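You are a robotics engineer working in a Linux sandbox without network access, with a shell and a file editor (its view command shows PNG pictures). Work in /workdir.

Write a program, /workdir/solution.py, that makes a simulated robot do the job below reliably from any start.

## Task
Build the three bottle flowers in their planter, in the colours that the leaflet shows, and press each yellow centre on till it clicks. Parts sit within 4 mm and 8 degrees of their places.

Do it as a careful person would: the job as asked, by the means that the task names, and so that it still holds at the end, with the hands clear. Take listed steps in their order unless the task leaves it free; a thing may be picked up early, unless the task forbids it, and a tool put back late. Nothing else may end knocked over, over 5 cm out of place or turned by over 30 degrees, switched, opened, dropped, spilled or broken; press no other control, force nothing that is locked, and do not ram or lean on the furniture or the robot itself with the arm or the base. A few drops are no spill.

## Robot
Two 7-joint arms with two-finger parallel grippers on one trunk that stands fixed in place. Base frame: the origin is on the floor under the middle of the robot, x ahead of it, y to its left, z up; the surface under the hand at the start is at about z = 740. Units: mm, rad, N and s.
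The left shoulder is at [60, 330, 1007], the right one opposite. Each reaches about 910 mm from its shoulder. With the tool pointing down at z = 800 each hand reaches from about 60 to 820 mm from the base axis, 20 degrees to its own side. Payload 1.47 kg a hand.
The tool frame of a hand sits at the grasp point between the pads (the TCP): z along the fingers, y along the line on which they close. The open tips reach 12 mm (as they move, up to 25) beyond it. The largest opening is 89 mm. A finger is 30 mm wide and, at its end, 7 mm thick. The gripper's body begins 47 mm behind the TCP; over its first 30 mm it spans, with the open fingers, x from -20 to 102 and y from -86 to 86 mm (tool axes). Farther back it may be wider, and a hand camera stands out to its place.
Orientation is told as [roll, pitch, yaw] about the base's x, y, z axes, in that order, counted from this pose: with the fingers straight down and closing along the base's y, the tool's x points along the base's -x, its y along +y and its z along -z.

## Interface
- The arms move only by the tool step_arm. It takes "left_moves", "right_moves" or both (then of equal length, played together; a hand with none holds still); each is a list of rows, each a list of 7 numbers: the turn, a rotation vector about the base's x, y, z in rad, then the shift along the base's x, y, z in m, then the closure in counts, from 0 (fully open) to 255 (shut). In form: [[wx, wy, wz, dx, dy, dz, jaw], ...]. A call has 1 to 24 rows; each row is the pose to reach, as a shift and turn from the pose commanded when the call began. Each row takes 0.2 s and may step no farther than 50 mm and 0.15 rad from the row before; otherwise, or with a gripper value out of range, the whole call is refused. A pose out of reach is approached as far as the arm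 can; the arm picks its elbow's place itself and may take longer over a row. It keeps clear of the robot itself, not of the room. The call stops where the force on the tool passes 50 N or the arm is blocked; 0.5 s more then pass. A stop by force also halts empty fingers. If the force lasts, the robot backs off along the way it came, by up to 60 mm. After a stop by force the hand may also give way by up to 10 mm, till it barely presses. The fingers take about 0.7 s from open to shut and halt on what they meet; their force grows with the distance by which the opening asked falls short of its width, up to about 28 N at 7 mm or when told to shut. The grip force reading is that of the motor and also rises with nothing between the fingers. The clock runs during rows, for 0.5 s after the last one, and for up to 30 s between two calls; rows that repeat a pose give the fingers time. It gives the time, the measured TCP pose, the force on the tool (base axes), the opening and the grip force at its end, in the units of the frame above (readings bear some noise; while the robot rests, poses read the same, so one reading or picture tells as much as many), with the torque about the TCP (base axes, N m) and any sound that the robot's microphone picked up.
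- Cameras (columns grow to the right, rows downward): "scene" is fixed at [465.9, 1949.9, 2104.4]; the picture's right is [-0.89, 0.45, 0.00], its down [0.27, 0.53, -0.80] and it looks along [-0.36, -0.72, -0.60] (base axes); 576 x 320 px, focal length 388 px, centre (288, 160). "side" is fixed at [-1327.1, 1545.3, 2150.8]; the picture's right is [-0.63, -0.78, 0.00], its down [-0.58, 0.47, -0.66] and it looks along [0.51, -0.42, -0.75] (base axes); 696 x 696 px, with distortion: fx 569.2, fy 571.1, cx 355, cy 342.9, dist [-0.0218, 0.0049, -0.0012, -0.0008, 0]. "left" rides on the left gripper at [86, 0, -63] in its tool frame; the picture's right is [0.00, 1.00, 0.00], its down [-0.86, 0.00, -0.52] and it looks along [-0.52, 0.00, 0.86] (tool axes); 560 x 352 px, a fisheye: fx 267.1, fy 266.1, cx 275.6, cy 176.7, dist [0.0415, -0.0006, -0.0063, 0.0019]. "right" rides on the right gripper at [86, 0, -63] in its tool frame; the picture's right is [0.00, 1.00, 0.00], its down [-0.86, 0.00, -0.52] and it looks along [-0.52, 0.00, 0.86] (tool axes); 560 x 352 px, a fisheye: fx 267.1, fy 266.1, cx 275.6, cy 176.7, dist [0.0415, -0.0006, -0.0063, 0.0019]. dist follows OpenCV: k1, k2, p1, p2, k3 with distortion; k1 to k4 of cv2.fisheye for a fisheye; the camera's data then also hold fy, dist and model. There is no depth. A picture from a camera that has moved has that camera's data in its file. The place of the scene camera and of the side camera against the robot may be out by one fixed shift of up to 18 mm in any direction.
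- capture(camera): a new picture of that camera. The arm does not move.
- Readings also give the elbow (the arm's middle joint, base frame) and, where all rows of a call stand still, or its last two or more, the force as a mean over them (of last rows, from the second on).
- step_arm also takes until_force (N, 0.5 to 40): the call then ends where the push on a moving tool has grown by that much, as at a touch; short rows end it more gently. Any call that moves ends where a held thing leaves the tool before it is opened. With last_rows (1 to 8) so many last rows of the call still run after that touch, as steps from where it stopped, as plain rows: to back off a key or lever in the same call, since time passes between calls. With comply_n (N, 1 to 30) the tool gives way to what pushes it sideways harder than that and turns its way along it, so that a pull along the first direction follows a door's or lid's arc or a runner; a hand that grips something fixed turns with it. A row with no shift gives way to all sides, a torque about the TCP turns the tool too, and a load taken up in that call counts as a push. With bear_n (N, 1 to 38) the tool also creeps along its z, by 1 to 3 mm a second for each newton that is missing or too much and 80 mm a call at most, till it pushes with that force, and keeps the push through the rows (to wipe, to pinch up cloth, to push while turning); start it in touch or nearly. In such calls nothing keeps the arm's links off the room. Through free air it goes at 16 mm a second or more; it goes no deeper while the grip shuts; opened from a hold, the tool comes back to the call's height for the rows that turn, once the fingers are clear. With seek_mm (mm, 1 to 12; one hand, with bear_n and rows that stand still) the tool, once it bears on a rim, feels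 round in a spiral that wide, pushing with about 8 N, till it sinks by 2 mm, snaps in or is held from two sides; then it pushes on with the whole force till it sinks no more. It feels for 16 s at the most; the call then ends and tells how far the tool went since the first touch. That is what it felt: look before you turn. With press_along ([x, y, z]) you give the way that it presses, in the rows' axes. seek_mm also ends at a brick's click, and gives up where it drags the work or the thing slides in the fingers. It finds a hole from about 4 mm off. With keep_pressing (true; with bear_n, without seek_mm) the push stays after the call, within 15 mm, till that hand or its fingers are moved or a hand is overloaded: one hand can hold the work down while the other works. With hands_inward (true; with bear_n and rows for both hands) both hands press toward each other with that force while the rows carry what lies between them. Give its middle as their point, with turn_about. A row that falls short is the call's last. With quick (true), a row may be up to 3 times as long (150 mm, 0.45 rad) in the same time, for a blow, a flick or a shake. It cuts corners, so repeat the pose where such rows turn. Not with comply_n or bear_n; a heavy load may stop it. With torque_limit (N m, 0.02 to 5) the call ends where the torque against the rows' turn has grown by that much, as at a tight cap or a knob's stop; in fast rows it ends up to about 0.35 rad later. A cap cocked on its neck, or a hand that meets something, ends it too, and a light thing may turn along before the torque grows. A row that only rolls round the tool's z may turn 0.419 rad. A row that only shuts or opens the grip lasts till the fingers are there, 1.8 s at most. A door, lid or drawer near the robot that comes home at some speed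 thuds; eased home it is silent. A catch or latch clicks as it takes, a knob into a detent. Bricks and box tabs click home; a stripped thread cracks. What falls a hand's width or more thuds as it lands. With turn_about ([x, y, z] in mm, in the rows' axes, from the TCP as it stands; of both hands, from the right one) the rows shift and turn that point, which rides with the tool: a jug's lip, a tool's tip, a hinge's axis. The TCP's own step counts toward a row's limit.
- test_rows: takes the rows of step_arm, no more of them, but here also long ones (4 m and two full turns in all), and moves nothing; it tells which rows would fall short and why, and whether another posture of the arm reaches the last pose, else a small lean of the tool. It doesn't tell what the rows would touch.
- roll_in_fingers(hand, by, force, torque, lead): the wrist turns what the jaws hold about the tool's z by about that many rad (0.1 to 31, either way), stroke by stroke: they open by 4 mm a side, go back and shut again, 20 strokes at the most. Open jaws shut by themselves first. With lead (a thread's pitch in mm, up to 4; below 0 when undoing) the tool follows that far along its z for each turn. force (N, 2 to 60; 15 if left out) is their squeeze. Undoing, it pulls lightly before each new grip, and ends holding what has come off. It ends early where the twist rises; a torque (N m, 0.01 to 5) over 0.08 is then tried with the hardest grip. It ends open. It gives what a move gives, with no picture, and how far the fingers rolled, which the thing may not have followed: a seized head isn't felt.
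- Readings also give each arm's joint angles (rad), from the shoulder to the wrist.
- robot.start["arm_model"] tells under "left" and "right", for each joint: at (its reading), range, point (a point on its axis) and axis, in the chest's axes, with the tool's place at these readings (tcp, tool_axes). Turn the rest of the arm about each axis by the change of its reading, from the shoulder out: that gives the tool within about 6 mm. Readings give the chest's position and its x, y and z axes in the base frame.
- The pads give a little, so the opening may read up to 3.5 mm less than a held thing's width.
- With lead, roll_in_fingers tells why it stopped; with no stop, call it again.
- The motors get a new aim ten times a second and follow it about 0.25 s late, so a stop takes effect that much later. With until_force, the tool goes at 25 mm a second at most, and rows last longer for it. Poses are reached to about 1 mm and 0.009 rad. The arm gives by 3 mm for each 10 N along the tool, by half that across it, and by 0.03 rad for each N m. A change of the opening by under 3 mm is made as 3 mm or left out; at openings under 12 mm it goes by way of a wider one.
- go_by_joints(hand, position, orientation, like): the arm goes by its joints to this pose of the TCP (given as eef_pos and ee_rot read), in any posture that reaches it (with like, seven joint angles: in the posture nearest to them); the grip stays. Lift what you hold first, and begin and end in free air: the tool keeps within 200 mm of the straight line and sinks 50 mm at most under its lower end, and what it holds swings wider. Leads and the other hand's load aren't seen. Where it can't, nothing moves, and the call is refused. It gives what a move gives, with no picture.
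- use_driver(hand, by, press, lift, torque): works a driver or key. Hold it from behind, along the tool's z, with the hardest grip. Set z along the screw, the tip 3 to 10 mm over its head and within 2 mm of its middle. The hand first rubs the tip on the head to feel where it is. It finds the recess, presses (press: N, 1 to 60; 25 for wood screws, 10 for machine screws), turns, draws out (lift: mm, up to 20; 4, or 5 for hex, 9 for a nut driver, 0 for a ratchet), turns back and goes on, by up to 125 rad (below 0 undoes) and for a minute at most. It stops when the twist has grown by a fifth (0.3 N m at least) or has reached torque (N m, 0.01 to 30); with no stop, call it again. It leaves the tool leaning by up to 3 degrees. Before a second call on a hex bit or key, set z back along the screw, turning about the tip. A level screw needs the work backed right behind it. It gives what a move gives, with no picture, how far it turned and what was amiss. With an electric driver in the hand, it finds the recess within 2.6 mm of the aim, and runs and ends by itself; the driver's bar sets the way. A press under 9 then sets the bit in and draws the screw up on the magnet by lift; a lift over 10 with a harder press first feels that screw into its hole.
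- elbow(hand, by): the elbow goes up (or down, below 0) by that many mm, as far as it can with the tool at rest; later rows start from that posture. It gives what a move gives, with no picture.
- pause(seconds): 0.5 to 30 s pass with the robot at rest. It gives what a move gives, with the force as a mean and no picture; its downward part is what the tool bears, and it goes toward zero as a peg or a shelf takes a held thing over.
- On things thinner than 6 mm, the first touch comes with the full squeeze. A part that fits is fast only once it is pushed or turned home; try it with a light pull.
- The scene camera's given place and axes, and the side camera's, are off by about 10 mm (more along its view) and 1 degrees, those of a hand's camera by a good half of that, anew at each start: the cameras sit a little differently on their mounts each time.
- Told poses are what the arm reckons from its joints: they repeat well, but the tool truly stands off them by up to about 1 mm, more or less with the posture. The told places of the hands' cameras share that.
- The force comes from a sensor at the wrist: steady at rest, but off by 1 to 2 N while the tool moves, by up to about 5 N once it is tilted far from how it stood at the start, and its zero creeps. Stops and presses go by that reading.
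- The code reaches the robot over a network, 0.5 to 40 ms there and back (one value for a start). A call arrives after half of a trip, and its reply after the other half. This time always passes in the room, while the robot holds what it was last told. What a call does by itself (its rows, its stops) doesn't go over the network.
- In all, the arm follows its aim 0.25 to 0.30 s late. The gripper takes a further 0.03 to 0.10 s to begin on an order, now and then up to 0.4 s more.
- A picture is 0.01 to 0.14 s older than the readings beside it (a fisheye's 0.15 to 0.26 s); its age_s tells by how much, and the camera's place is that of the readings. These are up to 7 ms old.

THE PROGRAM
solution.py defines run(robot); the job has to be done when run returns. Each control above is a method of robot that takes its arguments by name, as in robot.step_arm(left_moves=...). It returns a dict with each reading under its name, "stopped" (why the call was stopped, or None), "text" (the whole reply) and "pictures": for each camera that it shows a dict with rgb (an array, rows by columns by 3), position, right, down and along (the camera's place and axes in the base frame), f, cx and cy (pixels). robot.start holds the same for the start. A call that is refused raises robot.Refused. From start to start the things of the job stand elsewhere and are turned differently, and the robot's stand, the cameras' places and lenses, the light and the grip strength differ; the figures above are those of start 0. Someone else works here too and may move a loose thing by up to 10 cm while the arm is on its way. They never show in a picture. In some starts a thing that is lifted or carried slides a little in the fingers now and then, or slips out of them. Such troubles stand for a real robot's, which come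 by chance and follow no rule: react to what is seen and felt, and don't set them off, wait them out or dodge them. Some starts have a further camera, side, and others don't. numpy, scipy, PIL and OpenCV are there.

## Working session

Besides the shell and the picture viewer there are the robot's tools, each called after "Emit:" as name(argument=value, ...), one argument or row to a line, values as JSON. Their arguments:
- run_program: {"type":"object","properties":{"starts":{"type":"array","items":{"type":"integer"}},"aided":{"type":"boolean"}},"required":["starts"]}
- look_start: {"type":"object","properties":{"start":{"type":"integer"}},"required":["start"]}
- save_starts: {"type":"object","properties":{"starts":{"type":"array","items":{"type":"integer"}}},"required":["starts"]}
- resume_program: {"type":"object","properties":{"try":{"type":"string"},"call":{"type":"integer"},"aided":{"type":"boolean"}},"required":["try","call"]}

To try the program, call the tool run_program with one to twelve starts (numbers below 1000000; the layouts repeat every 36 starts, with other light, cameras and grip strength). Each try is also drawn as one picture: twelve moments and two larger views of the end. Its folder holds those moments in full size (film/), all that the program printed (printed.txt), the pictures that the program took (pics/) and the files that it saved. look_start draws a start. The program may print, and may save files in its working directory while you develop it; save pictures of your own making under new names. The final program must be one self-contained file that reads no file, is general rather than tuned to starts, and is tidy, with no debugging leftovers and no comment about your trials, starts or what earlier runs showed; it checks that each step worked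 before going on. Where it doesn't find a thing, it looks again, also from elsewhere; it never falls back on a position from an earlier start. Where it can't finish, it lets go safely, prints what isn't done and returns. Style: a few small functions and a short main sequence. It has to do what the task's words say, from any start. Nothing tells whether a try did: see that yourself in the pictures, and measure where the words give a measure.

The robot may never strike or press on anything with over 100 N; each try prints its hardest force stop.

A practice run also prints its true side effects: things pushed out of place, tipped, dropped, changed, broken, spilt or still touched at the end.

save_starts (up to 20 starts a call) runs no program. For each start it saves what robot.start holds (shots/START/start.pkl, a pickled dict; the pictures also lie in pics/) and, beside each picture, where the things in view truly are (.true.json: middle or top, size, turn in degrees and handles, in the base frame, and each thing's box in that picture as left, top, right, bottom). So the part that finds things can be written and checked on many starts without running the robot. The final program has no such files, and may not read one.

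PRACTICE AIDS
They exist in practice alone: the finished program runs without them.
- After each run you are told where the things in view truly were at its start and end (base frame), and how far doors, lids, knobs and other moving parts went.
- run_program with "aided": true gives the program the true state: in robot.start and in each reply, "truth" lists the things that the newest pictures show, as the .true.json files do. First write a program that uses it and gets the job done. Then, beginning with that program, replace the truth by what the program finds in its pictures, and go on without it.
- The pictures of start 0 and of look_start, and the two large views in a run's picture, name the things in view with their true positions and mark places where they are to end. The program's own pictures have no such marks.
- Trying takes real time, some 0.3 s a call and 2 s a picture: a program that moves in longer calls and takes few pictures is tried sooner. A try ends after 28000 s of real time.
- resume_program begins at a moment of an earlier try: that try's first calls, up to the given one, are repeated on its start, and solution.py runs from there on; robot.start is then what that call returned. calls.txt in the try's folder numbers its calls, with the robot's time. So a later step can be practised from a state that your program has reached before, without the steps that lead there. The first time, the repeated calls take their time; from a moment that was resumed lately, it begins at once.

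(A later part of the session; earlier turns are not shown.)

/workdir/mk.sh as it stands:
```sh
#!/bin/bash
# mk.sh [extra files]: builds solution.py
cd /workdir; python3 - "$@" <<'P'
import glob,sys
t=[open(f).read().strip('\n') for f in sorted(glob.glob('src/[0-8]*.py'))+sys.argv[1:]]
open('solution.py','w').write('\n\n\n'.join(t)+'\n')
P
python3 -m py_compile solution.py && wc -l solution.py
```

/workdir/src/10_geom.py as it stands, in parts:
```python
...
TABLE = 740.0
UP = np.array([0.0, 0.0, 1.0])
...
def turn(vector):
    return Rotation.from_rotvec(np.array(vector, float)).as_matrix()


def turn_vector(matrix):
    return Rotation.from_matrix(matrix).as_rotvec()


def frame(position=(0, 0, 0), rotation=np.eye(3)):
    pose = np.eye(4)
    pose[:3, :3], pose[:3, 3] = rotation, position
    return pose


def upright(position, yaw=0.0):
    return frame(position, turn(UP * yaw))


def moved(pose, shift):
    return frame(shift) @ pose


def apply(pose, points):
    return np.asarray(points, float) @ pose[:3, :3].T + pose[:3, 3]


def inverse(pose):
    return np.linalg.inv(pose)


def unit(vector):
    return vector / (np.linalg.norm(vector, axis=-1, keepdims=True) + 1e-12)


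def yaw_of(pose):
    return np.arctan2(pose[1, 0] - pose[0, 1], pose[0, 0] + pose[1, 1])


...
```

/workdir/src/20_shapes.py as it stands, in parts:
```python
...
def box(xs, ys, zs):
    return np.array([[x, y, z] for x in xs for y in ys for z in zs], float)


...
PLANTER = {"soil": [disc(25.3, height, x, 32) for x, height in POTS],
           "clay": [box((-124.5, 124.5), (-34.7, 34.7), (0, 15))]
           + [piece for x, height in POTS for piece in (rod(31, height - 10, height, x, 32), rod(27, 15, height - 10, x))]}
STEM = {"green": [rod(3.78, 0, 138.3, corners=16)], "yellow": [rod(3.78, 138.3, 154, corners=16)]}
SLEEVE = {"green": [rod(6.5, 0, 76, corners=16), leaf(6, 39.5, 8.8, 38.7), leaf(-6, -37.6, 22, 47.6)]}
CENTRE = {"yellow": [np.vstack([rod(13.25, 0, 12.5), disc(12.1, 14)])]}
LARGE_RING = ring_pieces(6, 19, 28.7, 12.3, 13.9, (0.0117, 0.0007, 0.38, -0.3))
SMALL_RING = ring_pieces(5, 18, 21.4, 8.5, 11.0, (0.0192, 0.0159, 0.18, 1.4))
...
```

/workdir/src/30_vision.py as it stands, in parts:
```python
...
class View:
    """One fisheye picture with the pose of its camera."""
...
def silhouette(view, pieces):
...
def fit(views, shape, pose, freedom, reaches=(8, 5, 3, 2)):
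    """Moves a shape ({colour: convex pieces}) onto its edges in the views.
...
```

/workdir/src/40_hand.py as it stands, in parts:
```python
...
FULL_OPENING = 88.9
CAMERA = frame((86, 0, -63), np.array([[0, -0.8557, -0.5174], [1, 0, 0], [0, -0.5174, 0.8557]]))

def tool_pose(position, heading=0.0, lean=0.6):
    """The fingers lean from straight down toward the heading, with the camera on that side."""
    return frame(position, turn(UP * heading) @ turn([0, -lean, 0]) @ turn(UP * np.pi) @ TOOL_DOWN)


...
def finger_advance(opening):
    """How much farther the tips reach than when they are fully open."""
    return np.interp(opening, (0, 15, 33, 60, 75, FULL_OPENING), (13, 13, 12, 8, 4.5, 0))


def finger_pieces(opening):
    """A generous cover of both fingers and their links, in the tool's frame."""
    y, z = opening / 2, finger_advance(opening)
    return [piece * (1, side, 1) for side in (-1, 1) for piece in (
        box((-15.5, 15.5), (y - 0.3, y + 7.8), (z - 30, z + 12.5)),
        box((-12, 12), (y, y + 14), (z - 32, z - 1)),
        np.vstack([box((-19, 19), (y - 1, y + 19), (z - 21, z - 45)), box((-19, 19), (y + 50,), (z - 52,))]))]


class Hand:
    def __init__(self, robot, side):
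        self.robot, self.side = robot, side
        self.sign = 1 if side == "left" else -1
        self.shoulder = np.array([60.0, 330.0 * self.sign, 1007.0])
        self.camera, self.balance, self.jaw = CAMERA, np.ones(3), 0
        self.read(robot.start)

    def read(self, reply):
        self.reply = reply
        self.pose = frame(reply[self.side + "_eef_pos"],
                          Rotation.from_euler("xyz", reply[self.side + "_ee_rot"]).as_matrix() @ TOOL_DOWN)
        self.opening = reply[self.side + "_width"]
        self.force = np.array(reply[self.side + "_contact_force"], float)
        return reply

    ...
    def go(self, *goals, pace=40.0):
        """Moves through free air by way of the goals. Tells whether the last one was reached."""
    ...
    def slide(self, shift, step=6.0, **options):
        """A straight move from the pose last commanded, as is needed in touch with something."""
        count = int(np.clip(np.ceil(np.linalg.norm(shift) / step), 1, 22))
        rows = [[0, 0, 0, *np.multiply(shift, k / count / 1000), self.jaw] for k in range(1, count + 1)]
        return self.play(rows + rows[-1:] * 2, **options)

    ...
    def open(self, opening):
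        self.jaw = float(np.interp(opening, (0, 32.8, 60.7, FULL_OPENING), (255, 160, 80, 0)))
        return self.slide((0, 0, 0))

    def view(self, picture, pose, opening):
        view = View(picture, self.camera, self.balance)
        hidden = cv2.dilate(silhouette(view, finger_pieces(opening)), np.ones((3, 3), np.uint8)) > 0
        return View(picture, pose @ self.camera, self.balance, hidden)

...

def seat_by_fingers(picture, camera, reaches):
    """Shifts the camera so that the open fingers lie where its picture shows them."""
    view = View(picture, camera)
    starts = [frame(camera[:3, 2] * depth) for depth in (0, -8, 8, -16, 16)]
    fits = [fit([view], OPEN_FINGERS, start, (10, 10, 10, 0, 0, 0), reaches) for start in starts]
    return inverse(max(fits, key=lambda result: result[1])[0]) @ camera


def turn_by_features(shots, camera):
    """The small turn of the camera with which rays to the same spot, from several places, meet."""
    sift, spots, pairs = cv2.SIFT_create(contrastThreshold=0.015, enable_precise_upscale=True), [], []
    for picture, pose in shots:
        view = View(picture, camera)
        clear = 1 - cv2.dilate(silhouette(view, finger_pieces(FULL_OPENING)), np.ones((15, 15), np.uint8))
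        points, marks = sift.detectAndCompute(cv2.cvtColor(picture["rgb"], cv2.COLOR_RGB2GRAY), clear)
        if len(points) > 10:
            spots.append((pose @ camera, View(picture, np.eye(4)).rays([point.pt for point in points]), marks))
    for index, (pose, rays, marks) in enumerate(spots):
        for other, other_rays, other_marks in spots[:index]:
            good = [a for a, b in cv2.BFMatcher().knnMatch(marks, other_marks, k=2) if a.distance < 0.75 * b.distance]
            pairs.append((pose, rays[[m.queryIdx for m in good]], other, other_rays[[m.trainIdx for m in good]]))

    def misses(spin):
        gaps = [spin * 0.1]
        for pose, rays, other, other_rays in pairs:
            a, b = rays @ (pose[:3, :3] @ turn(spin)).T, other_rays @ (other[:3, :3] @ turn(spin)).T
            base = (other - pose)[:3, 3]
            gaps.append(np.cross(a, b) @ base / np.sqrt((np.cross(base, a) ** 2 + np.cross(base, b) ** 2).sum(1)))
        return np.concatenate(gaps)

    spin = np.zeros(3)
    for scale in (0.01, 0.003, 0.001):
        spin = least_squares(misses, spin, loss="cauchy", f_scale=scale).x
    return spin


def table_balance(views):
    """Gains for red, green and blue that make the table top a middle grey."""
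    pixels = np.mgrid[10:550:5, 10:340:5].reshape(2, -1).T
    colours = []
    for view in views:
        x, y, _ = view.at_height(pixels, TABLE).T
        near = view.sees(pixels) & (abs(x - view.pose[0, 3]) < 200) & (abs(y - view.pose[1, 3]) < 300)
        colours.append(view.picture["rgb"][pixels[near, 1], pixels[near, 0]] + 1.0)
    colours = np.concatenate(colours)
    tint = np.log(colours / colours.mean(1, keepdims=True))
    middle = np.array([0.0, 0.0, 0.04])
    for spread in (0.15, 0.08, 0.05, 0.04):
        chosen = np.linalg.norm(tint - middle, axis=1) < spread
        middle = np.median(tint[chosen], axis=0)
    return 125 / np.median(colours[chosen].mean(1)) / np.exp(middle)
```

```bash
cd /workdir
python3 - <<'E'
s=open('src/40_hand.py').read()
a=s.index('    def view(self, picture, pose, opening):'); b=s.index('def seat_by_fingers')
s=s[:a]+'''    def view(self, picture, opening):
        view = View(picture, self.camera)
        hidden = cv2.dilate(silhouette(view, finger_pieces(opening)), np.ones((3, 3), np.uint8)) > 0
        return View(picture, told_tool(picture) @ self.camera, self.balance, hidden)

    def capture(self):
        """A picture; its pose is steadier than the tool's reading, which is brought in line with it."""
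        picture = self.robot.capture(camera=self.side)["pictures"][self.side]
        self.pose = told_tool(picture)
        self.bias = self.pose[:3, 3] - self.reply[self.side + "_eef_pos"]
        return picture

    def look(self):
        return self.view(self.capture(), self.opening)

    def calibrate(self, place):
        """Finds how the camera sits on its mount, and its colour cast, by turning it on the spot."""
        self.open(FULL_OPENING)
        pictures = []
        for heading, lean in ((0, 0.5), (0.7, 0.5), (0, 0.1), (-0.7, 0.5)):
            pose = tool_pose((0, 0, 0), heading, lean)
            self.go(moved(pose, place - apply(pose, self.camera[:3, 3])))
            pictures.append(self.capture())
            if len(pictures) == 1:
                self.camera = seat_by_fingers(pictures[0], self.camera)
        self.camera = self.camera @ frame(rotation=turn(turn_by_features(pictures, self.camera)))
        still = np.median([picture["rgb"] for picture in pictures], axis=0)
        self.camera = seat_by_fingers(dict(pictures[0], rgb=still), self.camera)
        self.balance = table_balance([self.view(picture, self.opening) for picture in pictures])
        return [self.view(picture, self.opening) for picture in pictures]


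def told_tool(picture):
    axes = np.array([picture["right"], picture["down"], picture["along"]]).T
    return frame(picture["position"], turn(turn_vector(axes))) @ inverse(CAMERA)


'''+s[b:]
s=s.replace('def seat_by_fingers(picture, camera, reaches):','def seat_by_fingers(picture, camera):').replace('(10, 10, 10, 0, 0, 0), reaches)','(10, 10, 10, 0, 0, 0), (14, 8, 4, 2, 2))')
a=s.index('def turn_by_features'); b=s.index('def table_balance')
s=s[:a]+'''def turn_by_features(pictures, camera):
    """The small turn of the camera with which pictures from one spot agree on where their features lie."""
    sift, spots, pairs = cv2.SIFT_create(contrastThreshold=0.015, enable_precise_upscale=True), [], []
    for picture in pictures:
        view = View(picture, camera)
        clear = 1 - cv2.dilate(silhouette(view, finger_pieces(FULL_OPENING)), np.ones((15, 15), np.uint8))
        points, marks = sift.detectAndCompute(cv2.cvtColor(picture["rgb"], cv2.COLOR_RGB2GRAY), clear)
        if len(points) > 10:
            rays = View(picture, np.eye(4)).rays([point.pt for point in points])
            spots.append((told_tool(picture) @ camera, rays, marks))
    for index, (pose, rays, marks) in enumerate(spots):
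        for other, other_rays, other_marks in spots[:index]:
            good = [a for a, b in cv2.BFMatcher().knnMatch(marks, other_marks, k=2) if a.distance < 0.75 * b.distance]
            pairs.append((pose, rays[[m.queryIdx for m in good]], other, other_rays[[m.trainIdx for m in good]]))

    def misses(spin):
        gaps = [spin * 0.1]
        for pose, rays, other, other_rays in pairs:
            rays = rays @ (pose[:3, :3] @ turn(spin)).T
            parallax = (pose - other)[:3, 3] * np.maximum(-rays[:, 2:], 0) / (pose[2, 3] - TABLE)
            gaps.append((unit(rays + parallax) - other_rays @ (other[:3, :3] @ turn(spin)).T).ravel())
        return np.concatenate(gaps)

    spin = np.zeros(3)
    for scale in (0.01, 0.003, 0.0015):
        spin = least_squares(misses, spin, loss="cauchy", f_scale=scale).x
    return spin


'''+s[b:]
s=s.replace('''self.camera, self.balance, self.jaw = CAMERA, np.ones(3), 0''','''self.camera, self.balance, self.bias, self.jaw = CAMERA, np.ones(3), np.zeros(3), 0''')
s=s.replace('''frame(reply[self.side + "_eef_pos"],''','''frame(reply[self.side + "_eef_pos"] + self.bias,''')
s=s.replace("np.array([[0, -0.8557, -0.5174], [1, 0, 0], [0, -0.5174, 0.8557]]))","turn([0, -0.5438, 0]) @ turn(UP * np.pi / 2))")
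s=s.replace('''np.vstack([box((-19, 19), (y - 1, y + 19), (z - 21, z - 45)), box((-19, 19), (y + 50,), (z - 52,))]))]''','''np.vstack([box((-18, 18), (y, y + 17), (z - 25, z - 45)), box((-12, 12), (y + 50,), (z - 55,))]))]''')
open('src/40_hand.py','w').write(s)
E
cat > exp/common.py <<'E'
import pickle, time
np.set_printoptions(precision=2, suppress=True, linewidth=200)
SHOTS = []
_capture = Hand.capture
def capture(h):
    pic = _capture(h); SHOTS.append(dict(name='', side=h.side, pic=pic, pose=h.pose.copy(), opening=h.opening, camera=h.camera, balance=h.balance)); return pic
Hand.capture = capture
def snap(h, name):
    v = h.look(); SHOTS[-1]['name'] = name; return v
def save(): pickle.dump(SHOTS, open('shots.pkl', 'wb'))
def tr(reply, name): return [t for t in reply['truth'] if name in t['name']]
def say(h, tag):
    r = h.reply; lines = r['text'].split('\n')
    extra = [l for l in lines if not l.startswith(('left', 'right', 'chest', 'time_s'))]
    print(tag, 't=%.1f' % r['time_s'], h.pose[:3, 3], 'F', h.force, 'w', h.opening, r[h.side + '_gripper_force'], 'stop:', r['stopped'], extra)
def joints(h, tag): print(tag, h.pose[:3, 3], np.array(h.reply[h.side + '_joint angles']), h.reply[h.side + '_elbow'])
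def park(h): h.go(tool_pose((400, 480 * h.sign, 1060), 0, .2))
def start_up(robot):
    L, R = Hand(robot, 'left'), Hand(robot, 'right')
    for h in (L, R): park(h)
    for h in (L, R):
        h.calibrate(np.array([620, 150. * h.sign, 1130])); d = inverse(CAMERA) @ h.camera; print(h.side, d[:3, 3], turn_vector(d[:3, :3]) * 1000, h.balance)
        park(h)
    return L, R
def show(tag, pose, share=0): print('  ', tag, pose[:3, 3], 'axis', np.degrees(pose[:2, 2]), 'yaw %.1f' % np.degrees(yaw_of(pose)), 'share %.2f' % share)
def run(robot):
    t0 = time.time()
    try: main(robot)
    finally: save(); print('real', time.time() - t0)
E
cat > exp/e2.py <<'E'
def grasp_pose(part, low, heading, lean, opening):
    tip = 12 + finger_advance(opening)
    R = tool_pose((0, 0, 0), heading, lean)
    g = apply(R, [-6 * min(1, lean / .3), 0, tip - 6]); g[2] = -((tip - 3) * np.cos(lean) + 12 * np.sin(lean) + 3)
    return moved(R, apply(part, [0, 0, low]) - g)
def pick(h, shape, guess, low, width, opening, heading, lean, lift, free=(8, 8, 3, .01, .01, .1)):
    h.open(opening); G = grasp_pose(guess, low, heading, lean, width); vs = []
    h.go(moved(h.pose, UP * (1020 - h.pose[2, 3])), moved(G, UP * (1020 - G[2, 3])))
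    for d in ((-40, 40, 100), (0, 0, 60)):
        h.go(moved(G, d)); vs.append(snap(h, 'pre'))
    pose, sh = fit(vs, shape, guess, free, (12, 8, 5, 3, 2)); show('part', pose, sh)
    G = grasp_pose(pose, low, heading, lean, width); h.go(moved(G, UP * 15)); h.slide((G - h.pose)[:3, 3], 1.5, until_force=4); say(h, 'down'); print((G - h.pose)[:3, 3])
    snap(h, 'around'); h.open(0); say(h, 'shut'); held = inverse(h.pose) @ pose
    h.slide(UP * lift, 4); say(h, 'lift'); v = snap(h, 'held')
    p, sh = fit([v], shape, h.pose @ held, (2, 2, 2, .05, .05, .05)); show('expected', h.pose @ held); show('held', p, sh)
    return held
def carry(h, shape, held, target, heading, lean):
    G = tool_pose((0, 0, 0), heading, lean); G = moved(G, target - (G @ held)[:3, 3])
    z = max(1020, G[2, 3] + 30); h.go(moved(h.pose, UP * (z - h.pose[2, 3])), moved(G, UP * (z - G[2, 3])), pace=25); vs = []
    for d in ((-60, 0, 25), (-25, 30, 20), (0, 0, 8)):
        h.go(moved(G, d)); vs.append(snap(h, 'over'))
    p, sh = fit(vs[-1:], shape, h.pose @ held, (2, 2, 1, .05, .05, .05)); show('expected', h.pose @ held); show('held', p, sh)
    return inverse(h.pose) @ p, vs
def tries(h, shape, held, target, offsets, depth):
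    for off in offsets:
        h.slide(target + off + UP * 3 - (h.pose @ held)[:3, 3]); 
        h.slide(-UP * (3 + depth), .6, until_force=3); say(h, 'try %s' % (off,)); print('      foot-target', (h.pose @ held)[:3, 3] - target)
        if off is offsets[-1]: break
        h.slide(UP * (target[2] + 6 - (h.pose @ held)[2, 3]), 3); v = snap(h, 'retry')
        p, sh = fit([v], shape, h.pose @ held, (2, 2, 1, .05, .05, .05)); print('      slid', (p - h.pose @ held)[:3, 3], np.degrees(p[:2, 2]), sh); held = inverse(h.pose) @ p
    return held
def finish(h, held, z, opening):
    h.slide(UP * (z - (h.pose @ held)[2, 3]), 1.5, until_force=4); say(h, 'seat'); print('      foot', (h.pose @ held)[:3, 3])
    h.open(opening); say(h, 'open'); h.slide(UP * 70); snap(h, 'after'); print([(t['name'], t['centre'], t['tilt'], t['foot_top_z']) for t in h.robot.capture(camera='scene')['truth'] if abs(t['centre'][1] + 5) < 10][:0])
OFFS = [np.array(o, float) for o in ((0, 3, 0), (0, 2, 0), (0, -1.5, 0), (0, 1, 0), (1.5, 0, 0), (-1.5, 0, 0), (0, 0, 0))]
def main(robot):
    L, R = start_up(robot); ln = .35
    held = pick(R, STEM, upright((598, -406, 749)), 110, 7.5, 35, 0, ln, 50, (8, 8, 2, .01, .01, 0))
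    held, vs = carry(R, STEM, held, np.array([607, -6, 820.]), 0, ln)
    P, sh = fit(vs, PLANTER, upright((607, -6, 740), np.radians(-97)), (5, 5, 3, 0, 0, .05)); show('planter', P, sh)
    held = tries(R, STEM, held, apply(P, [0, 0, 80]), OFFS, 8)
    R.slide(-UP * 15, 1.5, until_force=4); say(R, 'more')
    finish(R, held, 770, 35)
    S0 = upright(apply(P, [0, 0, 80 - 32]))
    def top(h, vs):
        global S
        S, sh = fit(vs, {'yellow': STEM['yellow']}, S, (4, 4, 4, 0, 0, 0)); show('stem', S, sh); return apply(S, [0, 0, 154])
    global S; S = upright([*P[:2, 3], max(SEAT(R, held), 775)])
    held = pick(R, SLEEVE, upright((592, -322, 749), np.radians(-86)), 60, 13, 35, 0, ln, 40)
    held, vs = carry(R, SLEEVE, held, apply(S, [0, 0, 156]), 0, ln)
    held = tries(R, SLEEVE, held, top(R, vs[:2]), OFFS, 8)
    for k in range(2): R.slide(-UP * 33, 1.5, until_force=4); say(R, 'more')
    R.slide(-UP * 25, 1.5, until_force=4); say(R, 'more')
    finish(R, held, 818, 35); R.go(moved(R.pose, UP * 60)); park(R)
    for shape, guess, z, offs in (({'pink': LARGE_RING}, upright((480, 133, 740), np.radians(127)), 894, OFFS), ({'white': SMALL_RING}, upright((684, 266, 749), np.radians(-46)), 913, OFFS[-1:])):
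        held = pick(L, shape, guess, 7.5, 18, 27, 0, ln, 30)
        held, vs = carry(L, shape, held, apply(S, [0, 0, 156]), 0, ln)
        held = tries(L, shape, held, top(L, vs[:2]), offs, 8)
        finish(L, held, z, 27)
    L.go(moved(L.pose, UP * 60)); park(L)
    held = pick(R, CENTRE, upright((471, -427, 749)), 2.5, 26.5, 40, 0, ln, 30, (8, 8, 2, .01, .01, 0))
    held, vs = carry(R, CENTRE, held, apply(S, [0, 0, 156]), 0, ln)
    held = tries(R, CENTRE, held, top(R, vs[:2]), OFFS, 4)
    for k in range(12):
        R.slide(-UP * 1.2); say(R, 'press'); print('      foot', (R.pose @ held)[:3, 3])
        if R.force[2] > 32: break
    R.open(40); R.slide(UP * 70); snap(R, 'after')
_finish = finish
def finish(h, held, z, opening):
    h.slide(UP * (z - (h.pose @ held)[2, 3]), 1.5, until_force=4); say(h, 'seat'); print('      foot', (h.pose @ held)[:3, 3]); h.seat = (h.pose @ held)[2, 3]
    h.open(opening); say(h, 'open'); h.slide(UP * 70); snap(h, 'after')
def SEAT(h, held): return h.seat
E
./mk.sh exp/common.py exp/e2.py; python3 -c "
from dev import *; print(CAMERA)"
```

```text
561 solution.py
[[  0.    -0.86  -0.52  86.  ]
 [  1.     0.     0.     0.  ]
 [  0.    -0.52   0.86 -63.  ]
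 [  0.     0.     0.     1.  ]]
```

Emit:
run_program(
  starts=[0],
)

```text
start 0: the program ran to its end; ended at 463 s after 269 calls; force stops 0; side effects: none; picture: runs/007_start0/film.png
truly, at the start (base frame, mm): plaster planter middle [607.0, -6.0, 780.0], turned -97.0 degrees; flower stem middle [513.0, -413.0, 826.0], turned -86.0 degrees; leaf sleeve middle [499.0, -332.0, 787.0], turned -86.0 degrees; large petal ring middle [688.0, 382.0, 759.0], turned 12.0 degrees; small petal ring middle [579.0, 185.0, 758.0], turned -131.0 degrees; flower stem middle [598.0, -406.0, 826.0], turned -86.0 degrees; leaf sleeve middle [591.0, -324.0, 787.0], turned -86.0 degrees; large petal ring middle [480.0, 132.0, 749.0], turned 127.0 degrees; small petal ring middle [685.0, 265.0, 758.0], turned -46.0 degrees; flower stem middle [682.0, -399.0, 826.0], turned -86.0 degrees; leaf sleeve middle [683.0, -317.0, 787.0], turned -86.0 degrees; large petal ring middle [497.0, 525.0, 749.0], turned 94.0 degrees; small petal ring middle [481.0, 28.0, 749.0], turned -167.0 degrees; flower centre middle [471.0, -427.0, 756.0], turned 152.0 degrees; flower centre middle [746.0, -423.0, 753.0], turned -108.0 degrees; flower centre middle [759.0, -48.0, 747.0], turned 15.0 degrees
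truly, at the end (base frame, mm): plaster planter middle [607.0, -6.0, 780.0], turned -97.0 degrees; flower stem middle [511.0, -415.0, 826.0], turned -85.0 degrees; leaf sleeve middle [499.0, -332.0, 787.0], turned -86.0 degrees; large petal ring middle [688.0, 382.0, 759.0], turned 12.0 degrees; small petal ring middle [579.0, 185.0, 758.0], turned -131.0 degrees; flower stem middle [607.0, -6.0, 867.0], turned -86.0 degrees; leaf sleeve middle [607.0, -7.0, 858.0], turned -85.0 degrees; large petal ring middle [608.0, -6.0, 905.0], turned 127.0 degrees; small petal ring middle [609.0, -7.0, 924.0], turned -46.0 degrees; flower stem middle [682.0, -399.0, 826.0], turned -86.0 degrees; leaf sleeve middle [683.0, -317.0, 787.0], turned -86.0 degrees; large petal ring middle [497.0, 525.0, 749.0], turned 94.0 degrees; small petal ring middle [481.0, 28.0, 749.0], turned -167.0 degrees; flower centre middle [471.0, -427.0, 756.0], turned 152.0 degrees; flower centre middle [746.0, -423.0, 753.0], turned -108.0 degrees; flower centre middle [759.0, -48.0, 747.0], turned 15.0 degrees
.43 992.26] F [ 0.7 -0.2 -0.1] w 0.0 19.6 stop: None []
      foot-target [-0.54  3.31 -4.33]
      slid [0. 0. 0.] [2.18 0.42] 0.0
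try [0. 2. 0.] t=413.0 [614.98  -2.44 992.25] F [ 0.7 -0.3  0. ] w 0.0 18.5 stop: None []
      foot-target [-0.13  2.31 -4.34]
      slid [0. 0. 0.] [2.18 0.41] 0.0
try [ 0.  -1.5  0. ] t=419.3 [615.29  -6.22 992.95] F [ 0.7 -0.2  0. ] w 0.0 19.6 stop: None []
      foot-target [ 0.17 -1.46 -3.64]
      slid [0. 0. 0.] [2.19 0.42] 0.0
try [0. 1. 0.] t=425.6 [614.87  -3.92 992.26] F [0.9 0.  0.1] w 0.0 18.9 stop: None []
      foot-target [-0.25  0.84 -4.33]
      slid [0. 0. 0.] [2.2 0.4] 0.0
try [1.5 0.  0. ] t=431.9 [617.16  -4.91 993.07] F [ 0.7 -0.1  0. ] w 0.0 19.3 stop: None []
      foot-target [ 2.04 -0.16 -3.52]
      slid [0. 0. 0.] [2.18 0.42] 0.0
try [-1.5  0.   0. ] t=438.2 [613.29  -5.44 993.05] F [ 0.6 -0.2  0. ] w 0.0 19.7 stop: None []
      foot-target [-1.83 -0.7  -3.54]
      slid [0. 0. 0.] [2.17 0.41] 0.0
try [0. 0. 0.] t=444.6 [615.3   -4.7  992.64] F [ 0.8 -0.5  0.1] w 0.0 19.4 stop: None []
      foot-target [ 0.18  0.05 -3.95]
press t=445.7 [615.2   -4.9  991.74] F [ 0.9 -0.4  0.2] w 0.0 19.9 stop: None []
      foot [608.19  -4.32 939.75]
press t=446.9 [615.4   -4.9  989.94] F [ 0.6 -0.3  0.2] w 0.0 19.9 stop: None []
      foot [608.39  -4.32 937.95]
press t=448.0 [615.5   -5.2  988.94] F [ 0.7 -0.2  0. ] w 0.0 19.3 stop: None []
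      foot [608.49  -4.62 936.95]
press t=449.2 [615.3   -5.   987.84] F [ 0.8 -0.3  0.1] w 0.0 19.0 stop: None []
      foot [608.29  -4.42 935.85]
press t=450.3 [615.3   -5.   986.74] F [ 0.9 -0.2  0.2] w 0.0 19.4 stop: None []
      foot [608.29  -4.42 934.75]
press t=451.5 [615.2   -5.2  985.84] F [ 0.8 -0.2  0.1] w 0.0 20.0 stop: None []
      foot [608.19  -4.61 933.85]
press t=452.6 [615.1   -5.2  983.74] F [ 0.8 -0.1  0. ] w 0.0 19.6 stop: None []
      foot [608.09  -4.63 931.75]
press t=453.8 [615.1   -5.   982.94] F [ 1.  -0.1  0.1] w 0.0 19.9 stop: None []
      foot [608.09  -4.43 930.95]
press t=455.0 [615.2   -5.2  981.84] F [ 0.7 -0.2  0.3] w 0.0 19.6 stop: None []
      foot [608.19  -4.63 929.85]
press t=456.1 [615.4   -5.1  980.64] F [ 0.7 -0.1  0.2] w 0.0 19.5 stop: None []
      foot [608.39  -4.53 928.65]
press t=457.3 [615.1   -5.1  979.64] F [0.7 0.  0.1] w 0.0 19.8 stop: None []
      foot [608.09  -4.53 927.65]
press t=458.4 [615.1   -5.3  978.74] F [ 0.7 -0.2  0.2] w 0.0 19.6 stop: None []
      foot [608.09  -4.73 926.75]
real 585.8966310024261
```

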